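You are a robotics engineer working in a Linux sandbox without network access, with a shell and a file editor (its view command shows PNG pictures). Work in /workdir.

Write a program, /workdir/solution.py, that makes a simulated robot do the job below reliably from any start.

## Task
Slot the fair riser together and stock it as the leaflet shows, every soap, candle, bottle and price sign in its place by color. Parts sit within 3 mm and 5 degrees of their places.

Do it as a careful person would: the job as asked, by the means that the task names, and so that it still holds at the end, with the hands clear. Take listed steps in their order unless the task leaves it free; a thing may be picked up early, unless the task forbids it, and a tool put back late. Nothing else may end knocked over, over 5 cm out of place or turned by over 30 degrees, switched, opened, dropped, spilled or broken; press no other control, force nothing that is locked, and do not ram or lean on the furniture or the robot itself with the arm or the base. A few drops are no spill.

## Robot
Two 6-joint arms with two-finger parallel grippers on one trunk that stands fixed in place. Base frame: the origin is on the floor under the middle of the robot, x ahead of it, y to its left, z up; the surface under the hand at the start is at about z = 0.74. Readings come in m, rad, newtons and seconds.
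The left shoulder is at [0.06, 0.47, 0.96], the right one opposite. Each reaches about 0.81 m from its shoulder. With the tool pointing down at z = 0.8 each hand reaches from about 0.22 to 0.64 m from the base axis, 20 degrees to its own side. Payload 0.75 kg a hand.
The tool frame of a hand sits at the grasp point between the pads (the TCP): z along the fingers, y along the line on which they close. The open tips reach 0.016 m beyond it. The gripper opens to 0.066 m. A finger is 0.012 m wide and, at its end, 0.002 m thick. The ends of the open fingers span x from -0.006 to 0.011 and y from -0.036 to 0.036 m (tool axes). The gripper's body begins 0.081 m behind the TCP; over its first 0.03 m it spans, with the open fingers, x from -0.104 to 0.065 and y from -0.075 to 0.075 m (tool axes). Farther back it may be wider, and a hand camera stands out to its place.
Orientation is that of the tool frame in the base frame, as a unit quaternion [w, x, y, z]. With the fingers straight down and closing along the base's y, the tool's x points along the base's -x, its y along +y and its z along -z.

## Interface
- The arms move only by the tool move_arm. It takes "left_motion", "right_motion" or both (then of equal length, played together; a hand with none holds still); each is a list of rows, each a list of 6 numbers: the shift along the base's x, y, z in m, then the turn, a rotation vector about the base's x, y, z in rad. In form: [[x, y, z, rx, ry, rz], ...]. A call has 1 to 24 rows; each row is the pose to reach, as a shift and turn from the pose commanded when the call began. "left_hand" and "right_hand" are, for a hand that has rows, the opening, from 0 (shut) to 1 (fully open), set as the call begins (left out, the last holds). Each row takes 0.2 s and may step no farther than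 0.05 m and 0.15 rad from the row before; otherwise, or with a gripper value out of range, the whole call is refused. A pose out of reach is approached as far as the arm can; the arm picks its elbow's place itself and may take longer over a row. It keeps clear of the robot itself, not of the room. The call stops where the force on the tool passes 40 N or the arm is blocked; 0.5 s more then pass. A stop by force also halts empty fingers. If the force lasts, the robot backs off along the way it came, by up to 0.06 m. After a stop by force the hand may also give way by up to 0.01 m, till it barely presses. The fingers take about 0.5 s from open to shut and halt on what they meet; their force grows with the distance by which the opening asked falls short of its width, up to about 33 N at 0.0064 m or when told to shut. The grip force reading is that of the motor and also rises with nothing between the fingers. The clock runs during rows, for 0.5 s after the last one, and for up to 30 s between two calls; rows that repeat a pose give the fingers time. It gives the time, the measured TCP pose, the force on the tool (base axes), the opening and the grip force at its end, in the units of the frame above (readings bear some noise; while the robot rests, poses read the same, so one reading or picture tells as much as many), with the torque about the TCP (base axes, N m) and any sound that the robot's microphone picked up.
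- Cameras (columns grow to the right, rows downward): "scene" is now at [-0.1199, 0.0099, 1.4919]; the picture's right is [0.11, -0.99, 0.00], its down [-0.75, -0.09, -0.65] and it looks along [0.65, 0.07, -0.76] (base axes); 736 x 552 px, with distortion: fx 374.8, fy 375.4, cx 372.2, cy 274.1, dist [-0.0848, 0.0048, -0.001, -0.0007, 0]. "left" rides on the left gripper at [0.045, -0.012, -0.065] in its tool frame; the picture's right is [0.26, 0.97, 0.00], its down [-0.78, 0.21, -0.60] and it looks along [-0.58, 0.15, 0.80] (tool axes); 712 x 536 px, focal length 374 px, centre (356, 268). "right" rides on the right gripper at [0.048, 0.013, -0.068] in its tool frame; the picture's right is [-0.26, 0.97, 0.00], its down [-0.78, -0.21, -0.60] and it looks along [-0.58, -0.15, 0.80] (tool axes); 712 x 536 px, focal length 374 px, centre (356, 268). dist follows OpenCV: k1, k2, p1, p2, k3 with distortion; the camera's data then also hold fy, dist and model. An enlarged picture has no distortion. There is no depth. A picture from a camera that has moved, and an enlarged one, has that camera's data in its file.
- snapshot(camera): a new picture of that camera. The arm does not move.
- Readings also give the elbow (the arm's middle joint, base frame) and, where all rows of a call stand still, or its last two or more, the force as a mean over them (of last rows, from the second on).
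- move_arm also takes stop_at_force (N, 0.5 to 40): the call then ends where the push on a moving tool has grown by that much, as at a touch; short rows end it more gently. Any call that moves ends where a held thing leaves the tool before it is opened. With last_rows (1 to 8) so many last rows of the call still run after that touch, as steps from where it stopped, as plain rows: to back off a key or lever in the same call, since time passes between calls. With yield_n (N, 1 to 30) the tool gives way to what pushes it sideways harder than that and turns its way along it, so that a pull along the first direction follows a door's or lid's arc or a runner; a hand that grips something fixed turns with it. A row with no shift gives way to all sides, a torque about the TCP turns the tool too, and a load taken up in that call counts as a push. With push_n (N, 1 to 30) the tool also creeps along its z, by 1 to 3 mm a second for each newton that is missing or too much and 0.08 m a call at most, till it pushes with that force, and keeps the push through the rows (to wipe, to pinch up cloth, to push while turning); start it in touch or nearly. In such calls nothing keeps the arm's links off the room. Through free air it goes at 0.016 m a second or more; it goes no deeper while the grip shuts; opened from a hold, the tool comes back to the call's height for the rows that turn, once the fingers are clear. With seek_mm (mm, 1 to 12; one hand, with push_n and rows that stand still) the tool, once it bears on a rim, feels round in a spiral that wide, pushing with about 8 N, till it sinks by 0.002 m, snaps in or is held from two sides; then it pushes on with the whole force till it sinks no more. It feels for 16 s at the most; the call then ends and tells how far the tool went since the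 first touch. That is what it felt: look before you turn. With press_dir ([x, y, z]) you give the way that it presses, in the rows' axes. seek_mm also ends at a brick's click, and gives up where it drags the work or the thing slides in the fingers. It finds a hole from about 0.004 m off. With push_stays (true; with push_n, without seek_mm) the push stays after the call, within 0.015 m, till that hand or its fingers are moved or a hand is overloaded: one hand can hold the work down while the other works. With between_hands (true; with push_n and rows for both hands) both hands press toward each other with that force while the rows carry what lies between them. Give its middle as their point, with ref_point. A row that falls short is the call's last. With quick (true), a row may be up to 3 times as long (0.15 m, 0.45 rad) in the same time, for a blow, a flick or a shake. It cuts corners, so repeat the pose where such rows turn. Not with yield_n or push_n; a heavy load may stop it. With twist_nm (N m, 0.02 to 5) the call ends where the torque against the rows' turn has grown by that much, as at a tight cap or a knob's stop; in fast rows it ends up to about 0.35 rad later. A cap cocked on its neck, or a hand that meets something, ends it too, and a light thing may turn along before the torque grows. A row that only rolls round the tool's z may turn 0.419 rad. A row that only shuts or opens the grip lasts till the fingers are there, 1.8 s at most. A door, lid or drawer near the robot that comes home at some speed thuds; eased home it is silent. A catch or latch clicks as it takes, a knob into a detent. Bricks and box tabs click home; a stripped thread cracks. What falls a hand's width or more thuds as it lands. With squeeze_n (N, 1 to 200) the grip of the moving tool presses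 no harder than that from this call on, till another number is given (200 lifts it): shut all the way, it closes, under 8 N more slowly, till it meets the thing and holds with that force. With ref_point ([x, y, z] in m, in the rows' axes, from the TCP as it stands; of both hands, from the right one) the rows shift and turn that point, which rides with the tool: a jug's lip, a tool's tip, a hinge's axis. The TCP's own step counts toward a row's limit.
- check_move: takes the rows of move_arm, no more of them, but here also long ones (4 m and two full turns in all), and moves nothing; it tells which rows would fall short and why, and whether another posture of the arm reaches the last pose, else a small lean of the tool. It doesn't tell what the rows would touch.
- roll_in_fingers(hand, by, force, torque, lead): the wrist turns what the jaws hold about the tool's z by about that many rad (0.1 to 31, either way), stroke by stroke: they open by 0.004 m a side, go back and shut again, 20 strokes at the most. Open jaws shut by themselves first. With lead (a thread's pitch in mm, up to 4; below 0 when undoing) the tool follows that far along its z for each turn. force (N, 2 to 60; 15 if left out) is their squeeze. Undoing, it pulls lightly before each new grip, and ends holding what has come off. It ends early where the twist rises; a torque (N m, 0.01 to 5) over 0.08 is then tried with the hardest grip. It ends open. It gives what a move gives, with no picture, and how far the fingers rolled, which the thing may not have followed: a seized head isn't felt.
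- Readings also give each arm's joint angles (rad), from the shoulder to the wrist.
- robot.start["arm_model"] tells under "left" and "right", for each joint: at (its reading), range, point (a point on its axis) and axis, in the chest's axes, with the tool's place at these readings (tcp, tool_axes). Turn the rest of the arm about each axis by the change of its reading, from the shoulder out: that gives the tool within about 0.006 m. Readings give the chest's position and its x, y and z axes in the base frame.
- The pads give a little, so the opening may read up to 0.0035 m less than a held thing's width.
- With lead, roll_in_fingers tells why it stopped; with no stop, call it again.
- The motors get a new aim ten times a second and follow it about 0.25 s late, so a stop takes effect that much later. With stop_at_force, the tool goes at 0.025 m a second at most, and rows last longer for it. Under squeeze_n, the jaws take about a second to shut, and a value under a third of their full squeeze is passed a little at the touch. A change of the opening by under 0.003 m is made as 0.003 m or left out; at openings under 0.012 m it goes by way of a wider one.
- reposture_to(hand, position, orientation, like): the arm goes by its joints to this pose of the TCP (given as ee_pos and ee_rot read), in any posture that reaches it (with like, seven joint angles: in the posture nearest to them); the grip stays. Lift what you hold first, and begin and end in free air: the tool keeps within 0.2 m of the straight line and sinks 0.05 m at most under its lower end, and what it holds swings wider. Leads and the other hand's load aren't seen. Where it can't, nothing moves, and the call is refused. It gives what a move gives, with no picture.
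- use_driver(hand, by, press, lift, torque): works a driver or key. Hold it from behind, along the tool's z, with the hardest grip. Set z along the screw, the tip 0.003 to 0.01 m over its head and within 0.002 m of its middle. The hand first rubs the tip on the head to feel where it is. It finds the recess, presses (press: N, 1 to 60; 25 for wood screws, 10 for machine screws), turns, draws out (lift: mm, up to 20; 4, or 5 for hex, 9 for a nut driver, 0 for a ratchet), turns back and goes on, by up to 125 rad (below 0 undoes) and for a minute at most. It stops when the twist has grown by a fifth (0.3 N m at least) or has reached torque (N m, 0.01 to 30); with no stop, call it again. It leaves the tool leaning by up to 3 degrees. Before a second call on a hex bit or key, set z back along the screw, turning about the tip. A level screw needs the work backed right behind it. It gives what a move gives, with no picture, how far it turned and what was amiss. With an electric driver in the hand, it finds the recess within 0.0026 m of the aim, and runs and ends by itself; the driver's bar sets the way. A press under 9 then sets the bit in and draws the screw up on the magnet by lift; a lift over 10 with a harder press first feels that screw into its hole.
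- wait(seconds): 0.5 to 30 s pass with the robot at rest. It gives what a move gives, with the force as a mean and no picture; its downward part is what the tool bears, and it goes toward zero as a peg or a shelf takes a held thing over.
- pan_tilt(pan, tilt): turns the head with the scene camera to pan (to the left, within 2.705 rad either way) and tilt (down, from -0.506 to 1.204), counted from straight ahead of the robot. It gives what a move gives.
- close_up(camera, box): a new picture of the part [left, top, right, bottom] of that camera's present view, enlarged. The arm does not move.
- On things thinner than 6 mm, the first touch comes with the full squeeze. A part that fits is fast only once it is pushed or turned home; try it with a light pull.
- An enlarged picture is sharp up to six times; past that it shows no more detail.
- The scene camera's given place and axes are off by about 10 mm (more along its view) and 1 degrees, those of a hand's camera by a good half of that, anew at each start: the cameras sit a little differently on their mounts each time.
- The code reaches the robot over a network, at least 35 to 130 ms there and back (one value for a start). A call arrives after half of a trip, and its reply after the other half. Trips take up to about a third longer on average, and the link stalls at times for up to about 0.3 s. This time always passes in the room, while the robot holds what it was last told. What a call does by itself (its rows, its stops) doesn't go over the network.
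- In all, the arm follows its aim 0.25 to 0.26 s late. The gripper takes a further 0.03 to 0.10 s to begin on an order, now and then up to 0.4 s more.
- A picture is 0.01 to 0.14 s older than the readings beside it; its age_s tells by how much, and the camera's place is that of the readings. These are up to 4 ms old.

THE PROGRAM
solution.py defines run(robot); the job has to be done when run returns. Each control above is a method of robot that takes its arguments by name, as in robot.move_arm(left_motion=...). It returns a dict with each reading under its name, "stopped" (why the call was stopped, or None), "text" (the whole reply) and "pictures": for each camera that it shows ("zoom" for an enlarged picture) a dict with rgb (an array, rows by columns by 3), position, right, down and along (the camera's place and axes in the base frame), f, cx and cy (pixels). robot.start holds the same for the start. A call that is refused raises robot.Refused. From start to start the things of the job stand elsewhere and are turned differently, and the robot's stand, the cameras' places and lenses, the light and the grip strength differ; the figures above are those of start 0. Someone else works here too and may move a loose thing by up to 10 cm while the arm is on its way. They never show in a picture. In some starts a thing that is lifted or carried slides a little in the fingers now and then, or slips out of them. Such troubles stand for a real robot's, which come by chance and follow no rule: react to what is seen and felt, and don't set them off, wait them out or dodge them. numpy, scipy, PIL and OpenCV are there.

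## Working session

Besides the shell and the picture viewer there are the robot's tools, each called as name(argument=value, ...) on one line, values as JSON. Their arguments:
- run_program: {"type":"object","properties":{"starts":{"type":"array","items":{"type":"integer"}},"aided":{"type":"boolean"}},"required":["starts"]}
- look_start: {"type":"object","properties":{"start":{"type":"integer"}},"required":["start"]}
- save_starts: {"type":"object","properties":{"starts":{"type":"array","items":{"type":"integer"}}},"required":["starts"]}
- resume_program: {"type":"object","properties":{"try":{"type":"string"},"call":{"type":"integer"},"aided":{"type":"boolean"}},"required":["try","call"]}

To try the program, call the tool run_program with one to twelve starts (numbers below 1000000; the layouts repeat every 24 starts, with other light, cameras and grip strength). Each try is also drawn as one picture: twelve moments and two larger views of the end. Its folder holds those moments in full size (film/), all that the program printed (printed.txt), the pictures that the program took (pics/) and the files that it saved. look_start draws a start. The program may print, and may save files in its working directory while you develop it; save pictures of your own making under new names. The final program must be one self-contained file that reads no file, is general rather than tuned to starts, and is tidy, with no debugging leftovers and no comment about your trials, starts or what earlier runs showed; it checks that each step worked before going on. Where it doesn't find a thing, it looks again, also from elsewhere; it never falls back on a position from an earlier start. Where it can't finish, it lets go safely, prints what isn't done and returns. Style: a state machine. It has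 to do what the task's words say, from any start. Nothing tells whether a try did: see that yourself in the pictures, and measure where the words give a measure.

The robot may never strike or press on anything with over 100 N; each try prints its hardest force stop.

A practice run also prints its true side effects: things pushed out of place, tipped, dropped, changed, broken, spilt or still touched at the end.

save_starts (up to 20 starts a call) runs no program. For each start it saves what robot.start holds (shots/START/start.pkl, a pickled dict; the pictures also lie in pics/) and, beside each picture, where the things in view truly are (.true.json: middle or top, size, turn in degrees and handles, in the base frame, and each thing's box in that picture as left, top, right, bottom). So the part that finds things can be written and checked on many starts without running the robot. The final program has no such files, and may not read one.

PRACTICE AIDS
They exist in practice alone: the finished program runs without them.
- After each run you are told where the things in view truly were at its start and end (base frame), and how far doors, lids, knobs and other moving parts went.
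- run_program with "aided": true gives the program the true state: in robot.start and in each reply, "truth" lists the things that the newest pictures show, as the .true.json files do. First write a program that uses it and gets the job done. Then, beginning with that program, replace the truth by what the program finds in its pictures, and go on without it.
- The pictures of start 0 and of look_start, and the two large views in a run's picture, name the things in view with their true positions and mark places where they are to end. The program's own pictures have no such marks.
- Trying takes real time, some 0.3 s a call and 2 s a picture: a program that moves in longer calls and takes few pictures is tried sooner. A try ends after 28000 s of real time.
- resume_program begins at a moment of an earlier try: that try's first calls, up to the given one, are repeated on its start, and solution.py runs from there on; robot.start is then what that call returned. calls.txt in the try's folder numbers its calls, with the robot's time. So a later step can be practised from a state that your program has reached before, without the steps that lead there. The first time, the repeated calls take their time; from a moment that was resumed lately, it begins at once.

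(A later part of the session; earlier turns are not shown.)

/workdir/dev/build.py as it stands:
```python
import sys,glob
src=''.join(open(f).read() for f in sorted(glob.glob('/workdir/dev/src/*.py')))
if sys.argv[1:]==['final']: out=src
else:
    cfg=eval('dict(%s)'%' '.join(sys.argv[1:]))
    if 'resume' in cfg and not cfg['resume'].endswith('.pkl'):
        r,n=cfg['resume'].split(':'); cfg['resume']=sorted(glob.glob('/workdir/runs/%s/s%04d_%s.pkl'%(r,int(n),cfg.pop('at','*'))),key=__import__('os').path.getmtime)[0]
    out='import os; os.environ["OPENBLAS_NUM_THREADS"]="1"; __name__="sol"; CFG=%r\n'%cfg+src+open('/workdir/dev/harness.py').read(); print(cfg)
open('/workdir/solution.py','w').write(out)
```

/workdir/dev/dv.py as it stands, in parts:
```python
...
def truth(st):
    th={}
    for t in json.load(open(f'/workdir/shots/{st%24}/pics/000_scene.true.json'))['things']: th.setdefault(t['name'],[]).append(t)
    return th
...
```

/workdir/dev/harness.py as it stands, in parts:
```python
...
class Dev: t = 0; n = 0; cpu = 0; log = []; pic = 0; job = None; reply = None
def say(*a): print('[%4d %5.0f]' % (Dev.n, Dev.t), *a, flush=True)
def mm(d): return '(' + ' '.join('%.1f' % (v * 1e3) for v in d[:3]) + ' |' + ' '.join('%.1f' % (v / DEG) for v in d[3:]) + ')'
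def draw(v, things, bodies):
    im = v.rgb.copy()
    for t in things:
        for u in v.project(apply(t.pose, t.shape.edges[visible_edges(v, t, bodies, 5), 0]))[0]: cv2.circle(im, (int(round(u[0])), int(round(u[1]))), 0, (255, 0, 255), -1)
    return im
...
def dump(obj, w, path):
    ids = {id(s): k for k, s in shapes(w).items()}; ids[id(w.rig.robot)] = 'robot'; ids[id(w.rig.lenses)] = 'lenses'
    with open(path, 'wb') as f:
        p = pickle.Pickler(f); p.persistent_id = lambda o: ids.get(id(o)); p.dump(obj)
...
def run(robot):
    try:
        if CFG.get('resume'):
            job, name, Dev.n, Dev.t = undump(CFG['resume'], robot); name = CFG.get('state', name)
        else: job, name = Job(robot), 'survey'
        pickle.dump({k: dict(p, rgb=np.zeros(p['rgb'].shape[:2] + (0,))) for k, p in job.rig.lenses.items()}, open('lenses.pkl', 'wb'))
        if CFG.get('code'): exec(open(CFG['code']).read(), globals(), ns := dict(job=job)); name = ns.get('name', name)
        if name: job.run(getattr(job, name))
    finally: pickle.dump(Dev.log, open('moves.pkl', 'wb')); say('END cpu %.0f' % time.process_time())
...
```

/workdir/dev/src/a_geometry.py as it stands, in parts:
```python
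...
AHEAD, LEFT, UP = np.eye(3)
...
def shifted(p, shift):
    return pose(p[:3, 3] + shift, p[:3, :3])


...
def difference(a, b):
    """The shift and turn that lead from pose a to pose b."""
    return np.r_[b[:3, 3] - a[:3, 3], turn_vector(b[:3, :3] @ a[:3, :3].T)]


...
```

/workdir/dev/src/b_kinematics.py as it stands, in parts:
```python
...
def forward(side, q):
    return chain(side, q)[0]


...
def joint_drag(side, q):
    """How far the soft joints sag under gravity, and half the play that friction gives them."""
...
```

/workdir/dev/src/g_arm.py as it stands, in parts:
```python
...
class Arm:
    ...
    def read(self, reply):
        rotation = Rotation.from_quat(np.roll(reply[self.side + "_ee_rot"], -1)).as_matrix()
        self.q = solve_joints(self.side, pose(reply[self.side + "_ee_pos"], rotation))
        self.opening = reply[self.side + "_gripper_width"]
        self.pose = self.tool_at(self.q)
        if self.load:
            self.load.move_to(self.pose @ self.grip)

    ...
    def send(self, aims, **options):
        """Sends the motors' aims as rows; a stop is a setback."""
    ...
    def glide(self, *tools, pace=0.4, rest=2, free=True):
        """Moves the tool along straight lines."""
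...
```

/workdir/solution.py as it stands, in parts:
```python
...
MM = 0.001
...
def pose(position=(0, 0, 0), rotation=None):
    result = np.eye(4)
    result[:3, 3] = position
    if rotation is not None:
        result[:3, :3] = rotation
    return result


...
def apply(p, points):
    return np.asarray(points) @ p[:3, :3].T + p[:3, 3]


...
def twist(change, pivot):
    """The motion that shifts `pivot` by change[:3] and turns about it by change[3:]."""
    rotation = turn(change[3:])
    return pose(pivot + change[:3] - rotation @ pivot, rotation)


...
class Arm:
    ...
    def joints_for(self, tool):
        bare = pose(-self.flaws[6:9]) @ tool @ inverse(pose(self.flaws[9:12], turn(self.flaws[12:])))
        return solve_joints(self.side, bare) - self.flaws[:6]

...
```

```bash
cd /workdir/dev; cat > t2.py <<'E'
exec(open('dv.py').read())
L=pickle.load(open('/workdir/runs/%s/moves.pkl'%sys.argv[1],'rb'))
np.set_printoptions(precision=1,linewidth=250)
for i,(side,q0,goal,aim,q,lean,b,free,rest,load) in enumerate(L):
    if load and rest==3:
        sag,play=joint_drag(side,goal)
        print(i,side[0],'free' if free else 'ins ','goal-q0',((goal-q0)*1e3).round(0),'err',((q-goal)*1e3).round(1),'aim-q',((aim-q)*1e3).round(1),'lean',lean.round(1))
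print(sag*1e3,play*1e3)
E
python t2.py 015_start0 | cut -c1-230 | head -48
```

```text
19 l free goal-q0 [  10.   72. -120.  -57.   14.   45.] err [ 1.5  1.6 -0.1  0.  -4.4 -4. ] aim-q [ 3.7 -8.6 -3.2 12.1 -3.3  8.4] lean [ 1.  1.  1.  1. -1. -1.]
20 l free goal-q0 [-2. -2.  0. -0.  4.  4.] err [ 1.2  0.5  3.2  3.8 -5.7  0.7] aim-q [-2.1 -8.8 -6.4  8.3  1.5  6.9] lean [-0.5  1.   1.   1.  -1.  -1. ]
21 l free goal-q0 [-1. -0. -3. -4.  6. -1.] err [ 0.9  0.4 -0.  -0.2  1.   0.7] aim-q [-3.3 -9.  -5.7  9.3 -0.7  6.4] lean [-1.  1.  1.  1. -1. -1.]
22 l free goal-q0 [-1. -3.  5.  3. -5. -4.] err [ 0.1 -2.9  3.4  2.9 -0.3 -4.2] aim-q [-2.5 -6.1 -9.1  6.3 -0.2 10.8] lean [-1.  1.  1.  1. -1. -1.]
23 l free goal-q0 [-0.  3. -3. -3.  0.  4.] err [ 0.2 -0.4 -5.2 -6.2 -0.6  3.5] aim-q [-2.7 -6.3 -3.2 13.   0.3  6.4] lean [-1.  1.  1.  1. -1. -1.]
24 l free goal-q0 [-0.  0.  5.  6.  1. -3.] err [ 0.4  1.9 -0.6  0.6  2.8  2.9] aim-q [-2.9 -8.2 -3.7 11.3 -2.6  4.3] lean [-1.  1.  1.  1. -1. -1.]
25 l free goal-q0 [-1. -1. -2. -2.  0. -2.] err [ 0.7 -1.3 -0.2 -3.4  0.6 -1.2] aim-q [-3.5 -6.6 -3.6 14.7 -2.7  6. ] lean [-1.  1.  1.  1. -1. -1.]
26 l free goal-q0 [-1.  1.  0.  3. -1.  1.] err [-0.1 -1.5 10.8  4.5 -5.2 -8.7] aim-q [ -2.7  -5.3 -14.5   9.6   2.7  14.5] lean [-1.  1.  1.  1. -1. -1.]
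27 l free goal-q0 [  0.   1. -11.  -4.   5.   9.] err [ -0.1   1.3 -10.2  -3.1   2.7   6.4] aim-q [-2.5 -6.9 -2.1 13.6 -1.   6.3] lean [-0.9  1.   1.   1.  -1.  -1. ]
28 l free goal-q0 [ 0. -3. 12.  3. -4. -7.] err [-0.3 -1.8  3.8  4.1 -2.5  0.9] aim-q [-2.3 -4.8 -7.9  8.8  2.   6.7] lean [-0.9  1.   1.   1.  -1.  -1. ]
29 l free goal-q0 [ 0.  2. -4. -4.  2. -1.] err [ -0.7   5.8 -11.8  -4.8   7.3   3.3] aim-q [ -0.9 -11.    4.6  14.4  -5.8   3.6] lean [-0.6  1.   1.   1.  -1.  -1. ]
30 l free goal-q0 [ 1. -6. 12.  5. -7. -3.] err [-0.5 -4.2 11.1  5.1 -5.8 -7.4] aim-q [ 1.1 -5.6 -8.9  8.3  1.5 11.6] lean [ 0.1  1.   1.   1.  -1.  -1. ]
31 l ins  goal-q0 [ 0. 13. -4. -1. -2. -8.] err [-0.2  0.4 -8.8  0.5  1.2 10.4] aim-q [  1.9  -6.8 -16.8  -0.2  -0.9  -0.2] lean [ 0.4  1.  -1.  -0.4 -1.  -1. ]
32 l ins  goal-q0 [  0.  10.  16.   3. -10. -26.] err [ -2.5  -8.1 -13.1   9.    6.7  23.7] aim-q [  4.8   1.7   6.6   0.3  -6.3 -13.5] lean [ 0.6  1.   1.   1.  -1.  -1. ]
34 l free goal-q0 [ -2.  14.   5.  15.  -8. -21.] err [ 1.2  3.6 -1.2  7.9 -0.5 -0.9] aim-q [-3.7 -6.8 -8.9 10.4  1.7  7.3] lean [-0.9  1.   1.   1.  -1.  -1. ]
35 l free goal-q0 [-1. -4.  1. -8.  1.  1.] err [ 0.4  3.7 -7.4  1.9  6.6 -2.1] aim-q [-3.2 -9.7 -1.7 10.1 -5.   9.2] lean [-1.  1.  1.  1. -1. -1.]
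36 l free goal-q0 [-0. -4.  7. -2. -7.  2.] err [-0.9 -0.5  8.7  2.8 -5.4 -0.9] aim-q [ -1.9  -8.5 -11.9   7.6   1.8   9.7] lean [-1.  1.  1.  1. -1. -1.]
37 l free goal-q0 [ 1. -0. -8. -2.  5.  0.] err [-0.9 -3.2 -1.3 -3.5  0.5  2.2] aim-q [ 1.9 -5.4 -8.9 11.7  0.2  7.3] lean [ 0.2  1.   1.   1.  -1.  -1. ]
38 l free goal-q0 [ 1.  3.  1.  3. -0. -2.] err [ 0.4  1.4 -4.7  0.7  0.5  4.9] aim-q [ 3.2 -7.4 -4.4 10.3 -0.2  2.9] lean [ 1.  1.  1.  1. -1. -1.]
39 l free goal-q0 [-0. -1.  5. -1. -1. -5.] err [ 0.9 -1.3 -1.2 -2.5  0.1 -2.5] aim-q [ 1.1 -5.9 -4.2 12.9 -0.2  6.3] lean [ 0.6  1.   1.   1.  -1.  -1. ]
40 l free goal-q0 [-1.  2. -0.  2.  1.  3.] err [ 0.3  5.5 -3.7  1.7  5.6 -4.2] aim-q [ -0.3 -11.6  -0.7  10.7  -5.8  10. ] lean [-0.  1.  1.  1. -1. -1.]
41 l free goal-q0 [-0. -5.  4. -2. -6.  4.] err [ 0.4 -3.7  0.5 -1.   0.   7.8] aim-q [-1.3 -6.8 -2.  12.  -4.7  1.3] lean [-0.3  1.   1.   1.  -1.  -1. ]
42 l free goal-q0 [-0.  4. -1.  1. -0. -8.] err [ 0.6  5.4 -7.  -2.5  1.8 -1.2] aim-q [ -2.8 -13.    5.1  14.3  -6.5   4.1] lean [-0.7  1.   1.   1.  -1.  -1. ]
43 l free goal-q0 [-1. -5.  5.  2. -1.  2.] err [-0.3 -8.9 16.1  2.4 -7.4 -7.9] aim-q [ -2.8  -3.  -12.4  11.5   1.2  11.7] lean [-1.  1.  1.  1. -1. -1.]
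44 l free goal-q0 [  0.   9. -16.  -2.   7.   8.] err [-0.6  2.8 -5.4 -1.2  3.   2.6] aim-q [-1.4 -7.6 -3.7 13.1 -3.3  7.5] lean [-0.7  1.   1.   1.  -1.  -1. ]
45 l free goal-q0 [ 1. -3.  5.  1. -3. -3.] err [-0.1  0.7 -0.2  1.7 -0.4  0.1] aim-q [ 0.1 -7.7 -4.7 11.1 -2.2  7.9] lean [-0.1  1.   1.   1.  -1.  -1. ]
46 l ins  goal-q0 [  0.   6.  11.   2. -11. -15.] err [-1.   1.4 -1.7 -0.3  2.6  2.3] aim-q [ 1.7 -9.  -3.  11.7 -4.9  5.6] lean [ 0.1  1.   1.   1.  -1.  -1. ]
47 l ins  goal-q0 [  1.   9.   9.   4. -11. -18.] err [-0.2  0.8 -5.4 -1.9  3.2  8. ] aim-q [ 3.8 -8.3  0.8 13.3 -5.5 -0.1] lean [ 1.  1.  1.  1. -1. -1.]
55 r free goal-q0 [-23.  58. -54.  -1. -21.   0.] err [-5.3  3.2 -3.3  7.1  0.7 -5.8] aim-q [ -3.  -11.8  -0.8  -7.7  -2.1   1.5] lean [-1.  1.  1. -1. -1.  1.]
56 r free goal-q0 [ 5. -3.  3. -7. -1.  6.] err [  1.    3.1  -8.4  10.    7.1 -10. ] aim-q [  1.3 -14.3   7.  -16.3  -9.   10.3] lean [ 1.  1.  1. -1. -1.  1.]
57 r free goal-q0 [ -1.  -3.   8. -10.  -7.  10.] err [ 1.2 -1.8  1.4 -4.3  0.4  7.6] aim-q [ -3.  -11.9   3.9 -10.   -8.    0.7] lean [-0.  1.  1. -1. -1.  1.]
58 r free goal-q0 [ -2.   3.  -5.   8.   2. -12.] err [-2.2 -3.7  7.6 -5.5 -6.7  0.8] aim-q [-2.7 -8.6 -3.4 -5.4 -1.2  1.4] lean [-1.  1.  1. -1. -1.  1.]
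59 r free goal-q0 [ 2.  4. -8.  5.  7. -1.] err [-2.1  4.3 -6.9  5.6  4.6 -6.3] aim-q [  3.5 -13.6   5.  -12.1  -7.2   7.8] lean [ 1.  1.  1. -1. -1.  1.]
60 r free goal-q0 [ 2. -4.  7. -6. -5.  6.] err [ 1.8  3.1 -0.4 -0.7  3.6  3.7] aim-q [  1.3 -15.9   4.1 -10.2  -9.9   2.9] lean [ 1.  1.  1. -1. -1.  1.]
61 r free goal-q0 [-2. -3. -1.  3. -3. -6.] err [-1.4 -3.7  7.5 -6.8 -6.9  6.9] aim-q [ -3.3 -11.5  -3.5  -3.5  -2.2  -3.3] lean [-1.  1.  1. -1. -1.  1.]
62 r free goal-q0 [ 1.  4. -8.  7.  7. -7.] err [-1.6  0.6 -7.   7.   5.  -8. ] aim-q [  2.4 -12.9   5.  -11.9  -8.6   6. ] lean [ 0.4  1.   1.  -1.  -1.   1. ]
63 r free goal-q0 [ 2. -1.  7. -7. -5.  8.] err [ 3.6 -1.5  8.5 -4.  -3.6  7.7] aim-q [ -0.8 -11.2  -4.9  -6.5  -4.   -3.3] lean [ 1.  1.  1. -1. -1.  1.]
64 r free goal-q0 [ -4.   1.  -7.   6.   2. -10.] err [-5.1  1.4 -5.6  1.3  4.7 -3.6] aim-q [ -1.4 -12.9   2.4  -8.6  -9.4   1.8] lean [-1.  1.  1. -1. -1.  1.]
65 r free goal-q0 [ 5. -1.  6. -1. -5.  4.] err [ 2.6  0.5  0.3  1.2 -1.  -4.7] aim-q [  1.3 -13.2   1.   -9.5  -7.5   5.8] lean [ 1.  1.  1. -1. -1.  1.]
66 r free goal-q0 [-3. -1. -0. -1.  1.  5.] err [-1.3 -2.  -0.2 -2.9  1.3  2.7] aim-q [ -3.3 -11.    1.2  -6.4  -9.    2.2] lean [-1.  1.  1. -1. -1.  1.]
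67 r ins  goal-q0 [ 2. 14.  3. -8. -9. 14.] err [-1.5 -1.9 -2.   4.7  1.7 -4.2] aim-q [  3.4  -9.5   3.3 -11.6 -10.4   6.9] lean [ 0.7  1.   1.  -1.  -1.   1. ]
68 r ins  goal-q0 [  1.  15.   4. -16. -12.  21.] err [-5.5 -6.6 -2.2  1.3 -1.7 -4. ] aim-q [ 8.4 -4.8  3.5 -8.2 -6.9  6.7] lean [ 1.  1.  1. -1. -1.  1.]
70 r free goal-q0 [ -1.  16.   3. -12. -11.  16.] err [ 0.7  0.6 -0.   2.2 -3.  -5.2] aim-q [-1.6 -9.9  1.  -9.4 -6.8  6.5] lean [ 0.  1.  1. -1. -1.  1.]
71 r free goal-q0 [-1. -1.  0. -2.  3.  5.] err [-0.5  1.7  0.5  6.5 -0.1 -3.2] aim-q [ -2.6 -11.5   0.5 -15.4  -7.3   8.7] lean [-0.7  1.   1.  -1.  -1.   1. ]
72 r free goal-q0 [ 1. -2. -1. -6.  0.  3.] err [-1.1 -1.8  2.4 -7.3 -2.8  9.9] aim-q [-0.3 -9.3 -1.7 -6.9 -4.5 -1.8] lean [-0.1  1.   1.  -1.  -1.   1. ]
73 r free goal-q0 [ 1.  2. -2.  5.  2. -7.] err [ 0.2  0.3  1.  -2.9  0.8  1.9] aim-q [  1.9 -10.   -2.3  -5.4  -5.8  -1.7] lean [ 1.  1.  1. -1. -1.  1.]
74 r free goal-q0 [-0. -0. -1.  3. -1. -2.] err [  0.4   3.5  -7.8   9.8   1.4 -12.7] aim-q [  1.1 -13.4   5.7 -15.8  -7.1  11.4] lean [ 0.8  1.   1.  -1.  -1.   1. ]
75 r free goal-q0 [ -0.  -3.   8. -10.  -1.  13.] err [ 1.1 -2.4  8.4 -9.6 -3.4 10.6] aim-q [ -0.8 -10.3  -4.2  -4.2  -3.4  -1.7] lean [ 0.4  1.   1.  -1.  -1.   1. ]
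```

```bash
cd /workdir/dev; python - <<'E'
s=open('harness.py').read()
s=s.replace("def say(*a): print('[%4d %5.0f]' % (Dev.n, Dev.t), *a, flush=True)","def say(*a):\n    with open('log.txt', 'a') as f: _print('[%4d %5.0f]' % (Dev.n, Dev.t), *a, file=f)\n_print = __builtins__['print'] if isinstance(__builtins__, dict) else __builtins__.print\ndef print(*a, **k):\n    if Dev.job: say('PRINT', *a); _print(Dev.n, *a, **k)\n    else: _print(*a, **k)")
open('harness.py','w').write(s)
E
cat > x1.py <<'E'
arm=job.arm; rng=np.random.default_rng(1); out=[]
arm.glide(shifted(arm.pose,UP*0.04)); qc=arm.q.copy()
for trial in range(36):
    n=(2,5,10)[trial%3]
    d=rng.choice([-1,1],6); goal=qc+rng.normal(0,0.004,6); sag,play=joint_drag(arm.side,goal)
    a0=goal-sag-d*(play+0.008); a1=goal-sag+d*play
    arm.send([a0]*3); q0=arm.q.copy()
    s=np.linspace(0,1,n+1)[1:]
    arm.send(list(a0+np.outer(s,a1-a0))+[a1]*2); q1=arm.q.copy(); j1=np.delete(Dev.reply[arm.side+'_joint angles'],2)
    arm.send([a1]*3); q2=arm.q.copy(); j2=np.delete(Dev.reply[arm.side+'_joint angles'],2)
    a2=a1+d*0.003
    arm.send([(a1+a2)/2]+[a2]*3); q3=arm.q.copy(); j3=np.delete(Dev.reply[arm.side+'_joint angles'],2)
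    out.append((n,d,goal,sag,play,a0,q0,a1,q1,q2,q3,j1,j2,j3))
pickle.dump(out,open('x1.pkl','wb')); name=None
say({k:v for k,v in Dev.reply.items() if k.startswith('left')})
E
python build.py "resume='015_start0:48', at='align', code='/workdir/dev/x1.py'"
```

```text
{'resume': '/workdir/runs/015_start0/s0048_align.pkl', 'code': '/workdir/dev/x1.py'}
```

resume_program(try="015_start0", call=48)

```text
start 0: the program ran to its end; ended at 329 s after 145 calls; force stops 0; side effects: riser side1 is still touched; picture: runs/016_start0/film.png
truly, at the start (base frame, m): riser base middle [0.5, 0.096, 0.756], turned -90.0 degrees; stepped side middle [0.468, -0.164, 0.861], turned 0.0 degrees; stepped side middle [0.468, -0.201, 0.861], turned 0.0 degrees; front rail middle [0.465, -0.094, 0.762], turned 0.0 degrees; header sign middle [0.465, -0.128, 0.777], turned 0.0 degrees; soap shelf middle [0.465, 0.394, 0.755], turned 0.0 degrees; pink guest soap middle [0.296, 0.039, 0.77], turned 25.0 degrees; green guest soap middle [0.325, 0.181, 0.77], turned -90.0 degrees; purple guest soap middle [0.311, 0.114, 0.77], turned 144.0 degrees; pink price sign middle [0.349, -0.259, 0.771], turned -90.0 degrees; candle shelf middle [0.431, 0.501, 0.755], turned -9.0 degrees; yellow travel candle middle [0.487, -0.317, 0.766], turned -90.0 degrees; red travel candle middle [0.534, -0.403, 0.757], turned 14.0 degrees; teal travel candle middle [0.402, -0.386, 0.757], turned 162.0 degrees; yellow price sign middle [0.313, -0.259, 0.771], turned -90.0 degrees; bottle shelf middle [0.465, 0.306, 0.755], turned 0.0 degrees
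truly, at the end (base frame, m): riser base middle [0.5, 0.096, 0.756], turned -90.0 degrees; stepped side middle [0.495, 0.234, 0.929], turned 1.0 degrees; stepped side middle [0.468, -0.201, 0.861], turned 0.0 degrees; front rail middle [0.465, -0.094, 0.762], turned 0.0 degrees; header sign middle [0.465, -0.128, 0.777], turned 0.0 degrees; soap shelf middle [0.465, 0.394, 0.755], turned 0.0 degrees; pink guest soap middle [0.296, 0.039, 0.77], turned 25.0 degrees; green guest soap middle [0.325, 0.181, 0.77], turned -90.0 degrees; purple guest soap middle [0.311, 0.114, 0.77], turned 144.0 degrees; pink price sign middle [0.349, -0.259, 0.771], turned -90.0 degrees; candle shelf middle [0.431, 0.501, 0.755], turned -9.0 degrees; yellow travel candle middle [0.487, -0.317, 0.766], turned -90.0 degrees; red travel candle middle [0.534, -0.403, 0.757], turned 14.0 degrees; teal travel candle middle [0.402, -0.386, 0.757], turned 162.0 degrees; yellow price sign middle [0.313, -0.259, 0.771], turned -90.0 degrees; bottle shelf middle [0.465, 0.306, 0.755], turned 0.0 degrees
```

```bash
cd /workdir/dev; cat ../runs/016_start0/log.txt | tail -2 | cut -c1-600; cat > t3.py <<'E'
exec(open('dv.py').read())
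np.set_printoptions(precision=1,linewidth=250)
out=pickle.load(open('/workdir/runs/016_start0/x1.pkl','rb'))
for N in (2,5,10):
    print('rows',N)
    for n,d,goal,sag,play,a0,q0,a1,q1,q2,q3,j1,j2,j3 in out:
        if n==N: print(''.join('+' if x>0 else '-' for x in d),'j err',((j1-goal)*1e3).round(0),'q-j',((q1-j1)*1e3).round(0),'creep',((j2-j1)*1e3).round(0),'step3',((j3-j2)*d*1e3).round(0), 'tcp', (difference(forward('left',goal),forward('left',q1))[:3]*1e3))
print(sag*1e3,play*1e3)
E
python t3.py
```

```text
[ 193   329] {'left_ee_pos': [0.6044, 0.2458, 0.9759], 'left_ee_rot': [0.358, 0.615, -0.608, 0.352], 'left_contact_force': [-18.6, 2.1, -1.6], 'left_mean force': [-18.57, 1.86, -1.35], 'left_ft_torque': [-0.12, 0.05, -0.18], 'left_gripper_width': 0.0272, 'left_finger_force': 32.8, 'left_joint angles': [0.094, 0.777, 0.0, 0.988, 1.072, 1.396, 1.461], 'left_elbow': [0.3119, 0.446, 1.1322], "left joints allow a turn about the tool's z of": [4.538, -1.571]}
[ 193   329] END cpu 1
rows 2
-+++-- j err [ -2.   1.   7.   4.  -6. -14.] q-j [-0. -1.  1. -1. -0.  1.] creep [0. 0. 0. 0. 0. 0.] step3 [2. 7. 0. 0. 1. 4.] tcp [ 0.5  0.9 -2. ]
+-+--+ j err [ 2.  3.  4. -1. -5. -8.] q-j [ 0. -1.  0. -2.  0.  3.] creep [ 0. -2.  0.  0. -1.  0.] step3 [0. 3. 7. 5. 4. 0.] tcp [-0.3 -0.5 -3.2]
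-----+ j err [-3.  3. -4. -9.  0. -7.] q-j [ 1. -3.  5.  0. -4. -1.] creep [ 0. -1.  0.  0. -2.  0.] step3 [ 1.  2.  7. -0.  3.  3.] tcp [ 0.6  1.7 -1.6]
--+++- j err [ -2.   1.   4.   4.  -1. -11.] q-j [ 1. -1.  2. -2.  0.  1.] creep [0. 0. 2. 0. 0. 0.] step3 [-0.  5.  1.  0.  2. -0.] tcp [-0.2  0.8 -1.5]
++---- j err [ -1.  -1.   5.  -1.  -7. -15.] q-j [ 0. -3.  4. -1. -1. -0.] creep [ 0.  2. -2. -1.  0.  0.] step3 [ 2.  7.  5.  2. -0.  3.] tcp [ 0.2  1.  -1.3]
++++-+ j err [-0. -2.  7.  1. -7. -9.] q-j [ 1. -1.  3.  0. -0.  0.] creep [0. 2. 0. 0. 0. 0.] step3 [2. 9. 2. 7. 2. 4.] tcp [-0.3 -0.3 -1.1]
-+++++ j err [-1.  6. -1.  3.  2. -8.] q-j [ 1. -2.  1. -1. -0.  1.] creep [0. 0. 1. 0. 0. 0.] step3 [1. 0. 7. 5. 0. 4.] tcp [-0.1  0.1 -1.9]
-+++-- j err [-1.  4. -0.  0.  1. -8.] q-j [-0. -2.  1. -0.  0. -0.] creep [ 0.  0.  0.  0. -2.  0.] step3 [2. 1. 7. 7. 5. 2.] tcp [-0.3  0.4 -1.1]
+--+-+ j err [ 2.  3. -4. -3. -3. -2.] q-j [ 1. -2.  0. -0.  2. -0.] creep [ 0. -2.  0.  2.  0.  0.] step3 [1. 2. 4. 3. 4. 2.] tcp [ 0.3 -1.  -0.1]
--+-+- j err [ -3.   3.   2.  -2.   1. -13.] q-j [ 0.  1. -2. -2.  3.  2.] creep [0. 0. 2. 0. 0. 0.] step3 [-0.  1.  0.  5.  4. -0.] tcp [-0.4  1.5 -2.6]
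-----+ j err [ 0.  7. -7. -2.  0. -5.] q-j [-1. -3.  3. -0. -2. -1.] creep [ 0. -2. -2.  0.  0.  0.] step3 [2. 3. 4. 8. 3. 5.] tcp [ 1.   0.5 -2. ]
--+-+- j err [-1.  4. -4. -9.  3. -5.] q-j [-0.  0. -1.  1.  2.  2.] creep [0. 0. 0. 0. 0. 0.] step3 [ 3.  2.  4. -0.  3.  4.] tcp [ 0.   1.3 -2. ]
rows 5
--++++ j err [ 1.  3. -0. -0.  3. -6.] q-j [-1. -3.  3. -0. -1.  1.] creep [ 0. -1.  0.  0.  0.  0.] step3 [5. 4. 7. 7. 0. 0.] tcp [-1.1 -0.1 -1.4]
--+++- j err [ 0. -1.  7. -0.  1. -6.] q-j [-0. -1. -3. -1.  2.  3.] creep [ 0. -2.  0.  0.  0.  0.] step3 [ 3. -0.  0.  5.  5.  3.] tcp [-1.2 -0.  -0.5]
-+-++- j err [-0.  4. -5. -3.  3. -7.] q-j [ 1.  0. -0. -1.  2.  4.] creep [0. 2. 0. 0. 0. 0.] step3 [ 3.  0. -0. 12.  0.  8.] tcp [-0.2  0.  -1.2]
-++-+- j err [ -2.   3.   4.  -4.   3. -10.] q-j [ 1. -3.  3. -1. -3.  1.] creep [0. 0. 0. 0. 0. 0.] step3 [3. 7. 1. 7. 5. 5.] tcp [-1.3  1.  -3.1]
---++- j err [  0.  -1.   2.   2.   0. -11.] q-j [-0. -3.  3. -1. -1.  1.] creep [ 0. -2. -1.  0.  0.  0.] step3 [ 3. -0.  6.  2.  7.  3.] tcp [-0.7 -0.2  1. ]
++-++- j err [  1.   3.  -1.   2.   0. -10.] q-j [-0. -2.  3. -1. -0.  1.] creep [0. 0. 0. 0. 0. 0.] step3 [ 3.  4.  4.  0.  2. -0.] tcp [-0.4 -0.3 -1. ]
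+-+++- j err [ 1.  3. -1. -1.  2. -3.] q-j [-1. -1.  3.  1.  0. -1.] creep [0. 0. 0. 2. 0. 0.] step3 [2. 1. 5. 5. 4. 5.] tcp [-0.8  0.1 -1.6]
---+-- j err [ 1.  2. -5.  1. -0. -9.] q-j [ 0. -2.  1. -2. -1.  3.] creep [ 0. -2. -1.  0.  0.  0.] step3 [ 5.  1.  4.  4.  4. -0.] tcp [ 0.5 -0.6  1. ]
+----- j err [-2.  1. -0. -3. -3. -9.] q-j [ 1. -2.  4.  0. -2. -0.] creep [ 0.  0. -2.  0.  0.  0.] step3 [ 4.  1.  2. -0.  3.  5.] tcp [ 0.7  1.1 -1.2]
++---- j err [ -1.   5.  -0.  -1.  -3. -11.] q-j [-0. -1.  1. -0. -0.  0.] creep [ 0.  0. -1.  0.  0.  0.] step3 [ 3.  1. -0.  2.  3.  4.] tcp [ 0.8  0.8 -2.7]
+-+-++ j err [ -2.   2.   5.  -4.  -0. -12.] q-j [-0. -1. -0. -2.  2.  2.] creep [ 0. -2.  0.  0.  2.  0.] step3 [ 5. -0.  1.  7.  7.  9.] tcp [-0.9  1.7 -3.2]
+++-+- j err [  1.   3.   5.  -2.  -0. -13.] q-j [-1. -2. -0. -3.  1.  3.] creep [0. 0. 2. 0. 0. 0.] step3 [ 1.  7.  0.  9.  7. -0.] tcp [-1.   0.2 -2.8]
rows 10
+-+--+ j err [-1.  2.  8. -6. -4. -9.] q-j [-0. -3.  3.  0. -1.  2.] creep [ 0. -2.  0.  0.  0.  2.] step3 [ 3. -0.  0. -0. -0.  0.] tcp [-0.6  1.5 -3.5]
++++++ j err [ 0.  4.  1.  1.  2. -6.] q-j [-0. -3.  1. -1.  0.  1.] creep [0. 0. 0. 0. 0. 0.] step3 [3. 2. 9. 7. 0. 0.] tcp [-0.8  0.  -1.7]
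-++-++ j err [-1.  3.  8. -7.  3. -9.] q-j [-1. -2.  0. -1.  0. -0.] creep [0. 0. 0. 0. 0. 0.] step3 [ 2.  3.  0. -0.  0.  3.] tcp [-1.8  1.8 -4.6]
-+++-- j err [ -0.   3.   4.   6.  -5. -13.] q-j [ 0. -3.  3. -1. -1.  1.] creep [-2.  0.  2.  0.  0.  0.] step3 [ 1.  7.  0.  0. -0. -0.] tcp [ 0.2 -0.1 -1.9]
------ j err [ -2.  -0.   1.  -5.  -5. -11.] q-j [ 0. -1. -1. -0.  2.  1.] creep [ 0. -2. -2.  0.  0.  0.] step3 [ 2. -0.  5. -0. -0.  5.] tcp [ 0.6  1.2 -0.3]
+++-++ j err [-0.  8.  5. -8.  7. -2.] q-j [-0. -3.  3.  1. -1. -1.] creep [ 0.  0. -2.  0.  0.  0.] step3 [ 4.  0.  4. -0.  0.  0.] tcp [-2.5  1.2 -6.9]
+++-+- j err [ -1.   6.   8.  -9.   4. -10.] q-j [ 1. -3.  4.  0. -1.  1.] creep [0. 0. 0. 0. 2. 0.] step3 [ 4.  0.  7. -0. -4.  5.] tcp [-2.6  1.  -6.8]
-++-+- j err [  1.   6.   1.  -8.   3. -12.] q-j [-0. -2.  1. -2. -1.  2.] creep [-1.  0.  0.  0.  0.  0.] step3 [ 2.  7.  5. -0.  3.  2.] tcp [-1.   0.7 -4.3]
-+-+++ j err [ 1.  1.  3.  3. -6. -8.] q-j [-0. -3.  5. -0. -2. -1.] creep [ 0.  1. -2.  0.  2.  0.] step3 [ 5.  9. 12.  2. 10.  3.] tcp [-0.1 -0.7 -1. ]
--+-++ j err [-1.  3.  4. -3.  8. -6.] q-j [ 1. -1.  1. -2. -1.  1.] creep [ 0.  0. -2. -2.  0.  2.] step3 [1. 3. 2. 5. 0. 0.] tcp [-2.   0.7 -3.3]
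+++-+- j err [ -1.   8.   3.  -5.   6. -10.] q-j [ 1. -2.  2. -2. -2.  2.] creep [0. 0. 0. 0. 0. 0.] step3 [4. 2. 3. 2. 0. 5.] tcp [-1.4  1.  -6.2]
-+---- j err [ -1.   7. -11.  -5.   0.  -4.] q-j [ 1. -1.  0. -2.  2.  2.] creep [0. 0. 0. 0. 0. 0.] step3 [2. 9. 5. 1. 2. 7.] tcp [ 1.1  0.2 -1.5]
[ 0.  22.9  8.8 -6.8 -0.3 -0. ] [ 3.2 17.4  9.5  6.4  5.7  3. ]
```

```bash
cd /workdir/dev; cat > t4.py <<'E'
exec(open('dv.py').read())
np.set_printoptions(precision=1,linewidth=250)
for run in sys.argv[1:]:
  L=pickle.load(open('/workdir/runs/%s/moves.pkl'%run,'rb'))
  for s in ('left','right'):
    R=[(aim-q,lean,*joint_drag(side,goal),abs(goal-q0),load is not None) for side,q0,goal,aim,q,lean,b,free,rest,load in L if side==s and free and rest>0]
    y,lean,sag,play,trav,ld=map(np.array,zip(*R))
    print(run,s,len(y))
    for j in range(6):
        m=abs(lean[:,j])==1
        A=np.c_[np.ones(m.sum())*1e-3,(lean*play)[m,j],-sag[m,j],-(sag[:,j]*ld)[m]]; P=np.diag([1/5**2,1/.5**2,1/.5**2,1/.3**2])*0.003**2; x0=np.array([0,1,1,0])
        x=x0+np.linalg.solve(A.T@A+P,A.T@(y[m,j]-A@x0)); r=y[m,j]-A@x; big=trav[m,j]>0.03
        print('  j',j,m.sum(),'off %.1f play %.2f sag %.2f load %.2f'%tuple(x),'sd0 %.1f'%(1e3*np.std(y[m,j]-A@x0)),'sd %.1f'%(1e3*r.std()),'big %.1f small %.1f'%(1e3*np.sqrt((r[big]**2).mean()),1e3*np.sqrt((r[~big]**2).mean())))
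E
python t4.py 015_start0 014_start0 2>/dev/null
```

```text
015_start0 left 37
  j 0 15 off 0.4 play 0.90 sag 1.00 load 0.00 sd0 1.5 sd 1.5 big 1.6 small 1.3
  j 1 37 off 0.3 play 0.88 sag 0.92 load 0.09 sd0 2.6 sd 2.2 big 2.1 small 2.3
  j 2 37 off -0.1 play 0.57 sag 0.98 load 0.24 sd0 5.5 sd 4.3 big 3.6 small 4.4
  j 3 36 off 0.2 play 0.44 sag 0.95 load 0.27 sd0 3.3 sd 2.3 big 1.7 small 2.4
  j 4 37 off 1.0 play 0.62 sag 1.31 load 0.09 sd0 3.7 sd 3.3 big 3.7 small 3.2
  j 5 33 off 7.4 play 0.66 sag 1.00 load 0.00 sd0 4.6 sd 4.6 big 6.5 small 3.9
015_start0 right 38
  j 0 25 off -0.6 play 0.61 sag 1.00 load 0.00 sd0 2.1 sd 1.5 big 2.0 small 1.0
  j 1 38 off -0.1 play 0.86 sag 0.94 load 0.19 sd0 3.7 sd 2.2 big 2.1 small 2.2
  j 2 38 off -1.6 play 0.64 sag 0.69 load -0.09 sd0 4.4 sd 3.6 big 3.3 small 3.8
  j 3 38 off -0.5 play 0.41 sag 1.33 load -0.01 sd0 4.3 sd 4.0 big 4.7 small 3.6
  j 4 37 off -1.6 play 0.60 sag 1.27 load 0.01 sd0 3.7 sd 3.3 big 3.2 small 3.3
  j 5 38 off 0.1 play 0.89 sag 1.00 load 0.00 sd0 5.1 sd 5.1 big 4.9 small 5.2
014_start0 left 13
  j 0 13 off -0.9 play 0.78 sag 1.00 load 0.00 sd0 2.4 sd 2.2 big 2.4 small 2.0
  j 1 13 off 2.0 play 0.77 sag 0.88 load 0.11 sd0 3.5 sd 2.0 big 1.8 small 2.4
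  j 2 12 off -1.5 play 0.81 sag 1.14 load -0.00 sd0 3.3 sd 2.7 big 1.5 small 3.3
  j 3 13 off 1.2 play 0.50 sag 1.12 load -0.05 sd0 3.2 sd 1.9 big 1.7 small 2.1
  j 4 13 off 1.4 play 0.63 sag 1.00 load -0.00 sd0 3.0 sd 2.4 big 3.0 small 1.5
  j 5 13 off 3.0 play 0.76 sag 1.00 load 0.00 sd0 6.3 sd 6.2 big 5.8 small 6.6
014_start0 right 19
  j 0 15 off -0.1 play 0.62 sag 1.00 load 0.00 sd0 2.1 sd 1.5 big 1.6 small 1.3
  j 1 19 off 1.1 play 0.98 sag 1.10 load 0.11 sd0 2.8 sd 2.2 big 2.1 small 2.4
  j 2 19 off 0.0 play 0.56 sag 0.74 load 0.17 sd0 5.7 sd 3.4 big 2.2 small 4.4
  j 3 19 off -1.2 play 0.46 sag 1.34 load -0.11 sd0 3.9 sd 3.6 big 4.3 small 2.2
  j 4 19 off -2.7 play 0.28 sag 1.23 load 0.01 sd0 4.9 sd 3.0 big 1.9 small 4.0
  j 5 19 off 0.2 play 1.04 sag 1.00 load 0.00 sd0 4.3 sd 4.3 big 3.3 small 5.1
```

```bash
cd /workdir/runs; for r in 015_start0 016_start0; do ls -l --time-style=full-iso $r | awk '{print $7, $9}' | sort | sed -n '2p;$p'; done; stat -c '%y' ../solution.py; tail -5 015_start0/calls.txt | cut -c1-200; du -sh 015_start0
```

```text
00:00:00.000000000 calls.txt
15:25:23.563608838 film
00:00:00.000000000 calls.txt
15:35:01.543633216 film
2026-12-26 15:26:56.392045571 +0000
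170 281.0 s close_up
171 282.8 s move_arm
172 284.4 s move_arm
173 285.8 s move_arm
174 287.1 s move_arm
59M	015_start0
```

```bash
cd /workdir/dev; cat p4.py; python - <<'E'
exec(open('dv.py').read())
import collections
for st in range(24):
    th=truth(st); print(st, [ (k.split()[0][:6], v[0].get('turn_deg', v[0].get('turn'))) for k,v in th.items() if k in ('header sign','front rail','pink price sign','yellow price sign','soap shelf','bottle shelf','candle shelf','riser base')]) if st in (0,7,22) else None
print(json.load(open('/workdir/shots/0/pics/000_scene.true.json'))['things'][0])
E
```

```text
# offline feasibility of the planner on the true layouts
from dv import *
NAMES={'base':'riser base','left side':'stepped side','right side':'stepped side','rail':'front rail','header':'header sign'}
def tname(n): return NAMES.get(n,n.replace(' sign',' price sign') if 'sign' in n else n.replace(' soap',' guest soap').replace(' candle',' travel candle'))
class Fake:
    def __init__(s,st): s.start=pickle.load(open(f'/workdir/shots/{st}/start.pkl','rb'))
def layout(st):
    job=Job(Fake(st)); w=job.workplace; th=truth(st); r=th['front rail'][0]
    w.bench.pose=w.room.pose=pose([*r['centre'][:2],TRAY_TOP],about(2,r['yaw']*DEG))@place(35,190); B=w.bench.pose
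    for t in w.things:
        L=th.get(tname(t.name))
        if 'bottle' in t.name and 'shelf' not in t.name: t.pose=B@place(*{'b':(100,-345),'o':(25,-360),'w':(-60,-355)}[t.name[0]])
        elif t.name=='blue sign': t.pose=B@HOLDER_SLOTS[2]
        elif L:
            x=L[-1 if t.name=='right side' else 0]; t.pose=pose([*x['centre'][:2],x['centre'][2]-x['size'][2]/2+0.006*(x['tilt']>0)],about(2,(x['yaw']+90*(t.name=='base'))*DEG))
    if st in(7,22): w.base.pose=B
    for a in job.rig.arms: a.q=solve_joints(a.side,PARKED[a.side]); a.pose=a.tool_at(a.q)
    return job
if __name__=='__main__' or sys.argv[0].endswith('p4.py'):
  for st in [int(a) for a in sys.argv[1:]] or range(24):
    job=layout(st); w=job.workplace; P=job.planner; out=[]; t0=time.time()
    for t in w.things[1:]:
        n=''.join(x[:2] for x in t.name.split())
        if t.pose is not None:
            S=P.seating_holds(t)
            try: c,a,h=P.choose_pick(t,S); out.append('%s %s%.0f'%(n,a.side[0].upper(),c))
            except Setback: out.append('%s FAIL(%s)'%(n,','.join('%.0f'%s.costs.min() for s in S.values())))
        t.pose=w.seat_of(t); t.seated=True
    print(st,w.base.pose[:2,3],'%.0fs'%(time.time()-t0),' '.join(out),flush=True)
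0 [('riser', None), ('front', None), ('header', None), ('soap', None), ('pink', None), ('candle', None), ('yellow', None), ('bottle', None)]
7 [('riser', None), ('front', None), ('header', None), ('soap', None), ('pink', None), ('candle', None), ('yellow', None), ('bottle', None)]
22 [('riser', None), ('front', None), ('header', None), ('soap', None), ('pink', None), ('candle', None), ('yellow', None), ('bottle', None)]
{'name': 'riser base', 'centre': [0.5, 0.096, 0.756], 'size': [0.31, 0.255, 0.014], 'yaw': -90.0, 'tilt': 0, 'foot_top_z': [0.749, 0.763], 'box': [299, 232, 434, 321]}
```

```bash
cd /workdir/dev; cat > x2.py <<'E'
arm=job.arm; th=job.thing; rng=np.random.default_rng(1)
import numpy as np
globals()['_jd']=joint_drag
exec("def joint_drag(side,q):\n    s,p=_jd(side,q); return s,p*[.7,.88,.62,.5,.58,.8]",globals())
arm.glide(shifted(arm.pose,UP*0.03)); P0=arm.pose.copy()
feet=np.array([(-72,0,0),(67,0,0)])*MM
for trial in range(6):
    tool=twist(np.r_[rng.normal(0,0.006,3),rng.normal(0,0.01,3)],P0[:3,3])@P0
    def err(t):
        d=(apply(th.pose,feet)-apply(t@arm.grip,feet))*1e3; return '(%.1f %.1f %.1f|%.1f)'%(d[0,0],d[0,1],d[1,1],d[0,2])
    rows=(1,2)[trial%2]; least=np.array([6,10,14,14,14,10])*1e-3*(1,1,1.6)[trial//2]; s=''
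    for rep in range(5):
        q=arm.joints_for(tool); stroke=q-arm.joints_for(shifted(tool,UP*0.014)); d=np.sign(stroke+0.002); stroke=d*np.maximum(abs(stroke),least)
        sag,play=joint_drag(arm.side,q); a0=q-stroke-sag-d*play+arm.bias; a1=q-sag+d*play+arm.bias
        arm.send([a0,a0]+list(np.linspace(a0,a1,rows+1)[1:])+[a1]*2); arm.bias=arm.bias+0.7*(q-arm.q); arm.lean=d; s+=' '+err(tool)
    s+='  down:'
    for dz in (0.004,0.012):
        t2=shifted(tool,-UP*dz); a2=a1+arm.joints_for(t2)-q; arm.send([a2]*3); s+=' '+err(t2)
    say(rows,least[0],s)
name=None
E
python build.py "resume='015_start0:48', at='align', code='/workdir/dev/x2.py'"; python - <<'E'
s=open('/workdir/solution.py').read()
s=s.replace("exec(open(CFG['code']).read(), globals(), ns := dict(job=job)); name = ns.get('name', name)","globals().update(job=job, name=name); exec(open(CFG['code']).read(), globals()); name = globals()['name']")
open('/workdir/solution.py','w').write(s)
s=open('/workdir/dev/harness.py').read()
s=s.replace("exec(open(CFG['code']).read(), globals(), ns := dict(job=job)); name = ns.get('name', name)","globals().update(job=job, name=name); exec(open(CFG['code']).read(), globals()); name = globals()['name']")
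open('/workdir/dev/harness.py','w').write(s)
E
```

```text
{'resume': '/workdir/runs/015_start0/s0048_align.pkl', 'code': '/workdir/dev/x2.py'}
```

resume_program(try="015_start0", call=48)

```text
start 0: the program ran to its end; ended at 176 s after 43 calls; force stops 0; side effects: riser side1 is still touched; picture: runs/017_start0/film.png
truly, at the start (base frame, m): riser base middle [0.5, 0.096, 0.756], turned -90.0 degrees; stepped side middle [0.468, -0.164, 0.861], turned 0.0 degrees; stepped side middle [0.468, -0.201, 0.861], turned 0.0 degrees; front rail middle [0.465, -0.094, 0.762], turned 0.0 degrees; header sign middle [0.465, -0.128, 0.777], turned 0.0 degrees; soap shelf middle [0.465, 0.394, 0.755], turned 0.0 degrees; pink guest soap middle [0.296, 0.039, 0.77], turned 25.0 degrees; green guest soap middle [0.325, 0.181, 0.77], turned -90.0 degrees; purple guest soap middle [0.311, 0.114, 0.77], turned 144.0 degrees; pink price sign middle [0.349, -0.259, 0.771], turned -90.0 degrees; candle shelf middle [0.431, 0.501, 0.755], turned -9.0 degrees; yellow travel candle middle [0.487, -0.317, 0.766], turned -90.0 degrees; red travel candle middle [0.534, -0.403, 0.757], turned 14.0 degrees; teal travel candle middle [0.402, -0.386, 0.757], turned 162.0 degrees; yellow price sign middle [0.313, -0.259, 0.771], turned -90.0 degrees; bottle shelf middle [0.465, 0.306, 0.755], turned 0.0 degrees
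truly, at the end (base frame, m): riser base middle [0.5, 0.096, 0.756], turned -90.0 degrees; stepped side middle [0.501, 0.226, 0.902], turned 1.0 degrees; stepped side middle [0.468, -0.201, 0.861], turned 0.0 degrees; front rail middle [0.465, -0.094, 0.762], turned 0.0 degrees; header sign middle [0.465, -0.128, 0.777], turned 0.0 degrees; soap shelf middle [0.465, 0.394, 0.755], turned 0.0 degrees; pink guest soap middle [0.296, 0.039, 0.77], turned 25.0 degrees; green guest soap middle [0.325, 0.181, 0.77], turned -90.0 degrees; purple guest soap middle [0.311, 0.114, 0.77], turned 144.0 degrees; pink price sign middle [0.349, -0.259, 0.771], turned -90.0 degrees; candle shelf middle [0.431, 0.501, 0.755], turned -9.0 degrees; yellow travel candle middle [0.487, -0.317, 0.766], turned -90.0 degrees; red travel candle middle [0.534, -0.403, 0.757], turned 14.0 degrees; teal travel candle middle [0.402, -0.386, 0.757], turned 162.0 degrees; yellow price sign middle [0.313, -0.259, 0.771], turned -90.0 degrees; bottle shelf middle [0.465, 0.306, 0.755], turned 0.0 degrees
```

```bash
cat /workdir/runs/017_start0/log.txt | cut -c1-260
```

```text
[  56   119] 1 0.006  (1.4 -0.8 -1.3|1.0) (0.2 -0.5 -0.3|-0.5) (0.6 0.1 0.5|1.6) (-0.2 0.1 0.3|-1.1) (-0.2 -0.4 -0.5|-0.8)  down: (-0.9 -0.3 -0.0|0.9) (-0.3 0.2 0.4|0.8)
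[  63   130] 2 0.006  (-0.1 0.7 0.8|1.6) (0.1 1.1 1.0|-0.9) (0.2 -0.9 -1.2|-0.4) (0.1 -0.4 0.3|-0.5) (0.3 0.5 -0.2|1.4)  down: (-0.1 0.4 -0.3|1.4) (-0.1 0.5 -0.2|1.5)
[  70   141] 1 0.006  (-0.6 -1.2 -1.1|-1.1) (-0.7 0.2 0.2|-0.6) (0.7 0.7 0.8|0.9) (-1.1 -0.0 -0.0|1.3) (0.1 -0.3 -0.8|1.4)  down: (-0.2 0.4 -0.4|0.0) (0.3 0.3 -0.4|0.6)
[  77   153] 2 0.006  (0.7 -1.1 -0.7|-1.1) (0.5 0.9 1.0|-1.6) (0.1 0.2 0.3|0.4) (0.1 0.3 0.3|-0.5) (-0.7 0.9 0.5|-0.1)  down: (-0.4 0.7 0.2|0.5) (-0.6 -1.0 -1.1|-0.2)
[  84   164] 1 0.009600000000000001  (-0.2 -1.6 -1.5|-2.0) (0.8 -0.8 -0.5|1.3) (0.6 0.3 0.6|0.7) (-0.8 0.5 0.2|0.6) (-0.9 -0.5 -0.5|1.2)  down: (-1.3 -0.4 -0.6|0.5) (-0.4 -0.4 -0.7|0.5)
[  91   176] 2 0.009600000000000001  (-0.3 0.6 0.4|-1.1) (-0.8 0.0 -0.3|-0.1) (0.8 -0.3 -0.1|-0.7) (0.8 -0.2 -0.1|1.4) (-0.3 0.7 1.0|-1.3)  down: (-0.3 1.0 0.7|0.5) (0.5 0.8 0.6|0.0)
[  91   176] END cpu 1
```

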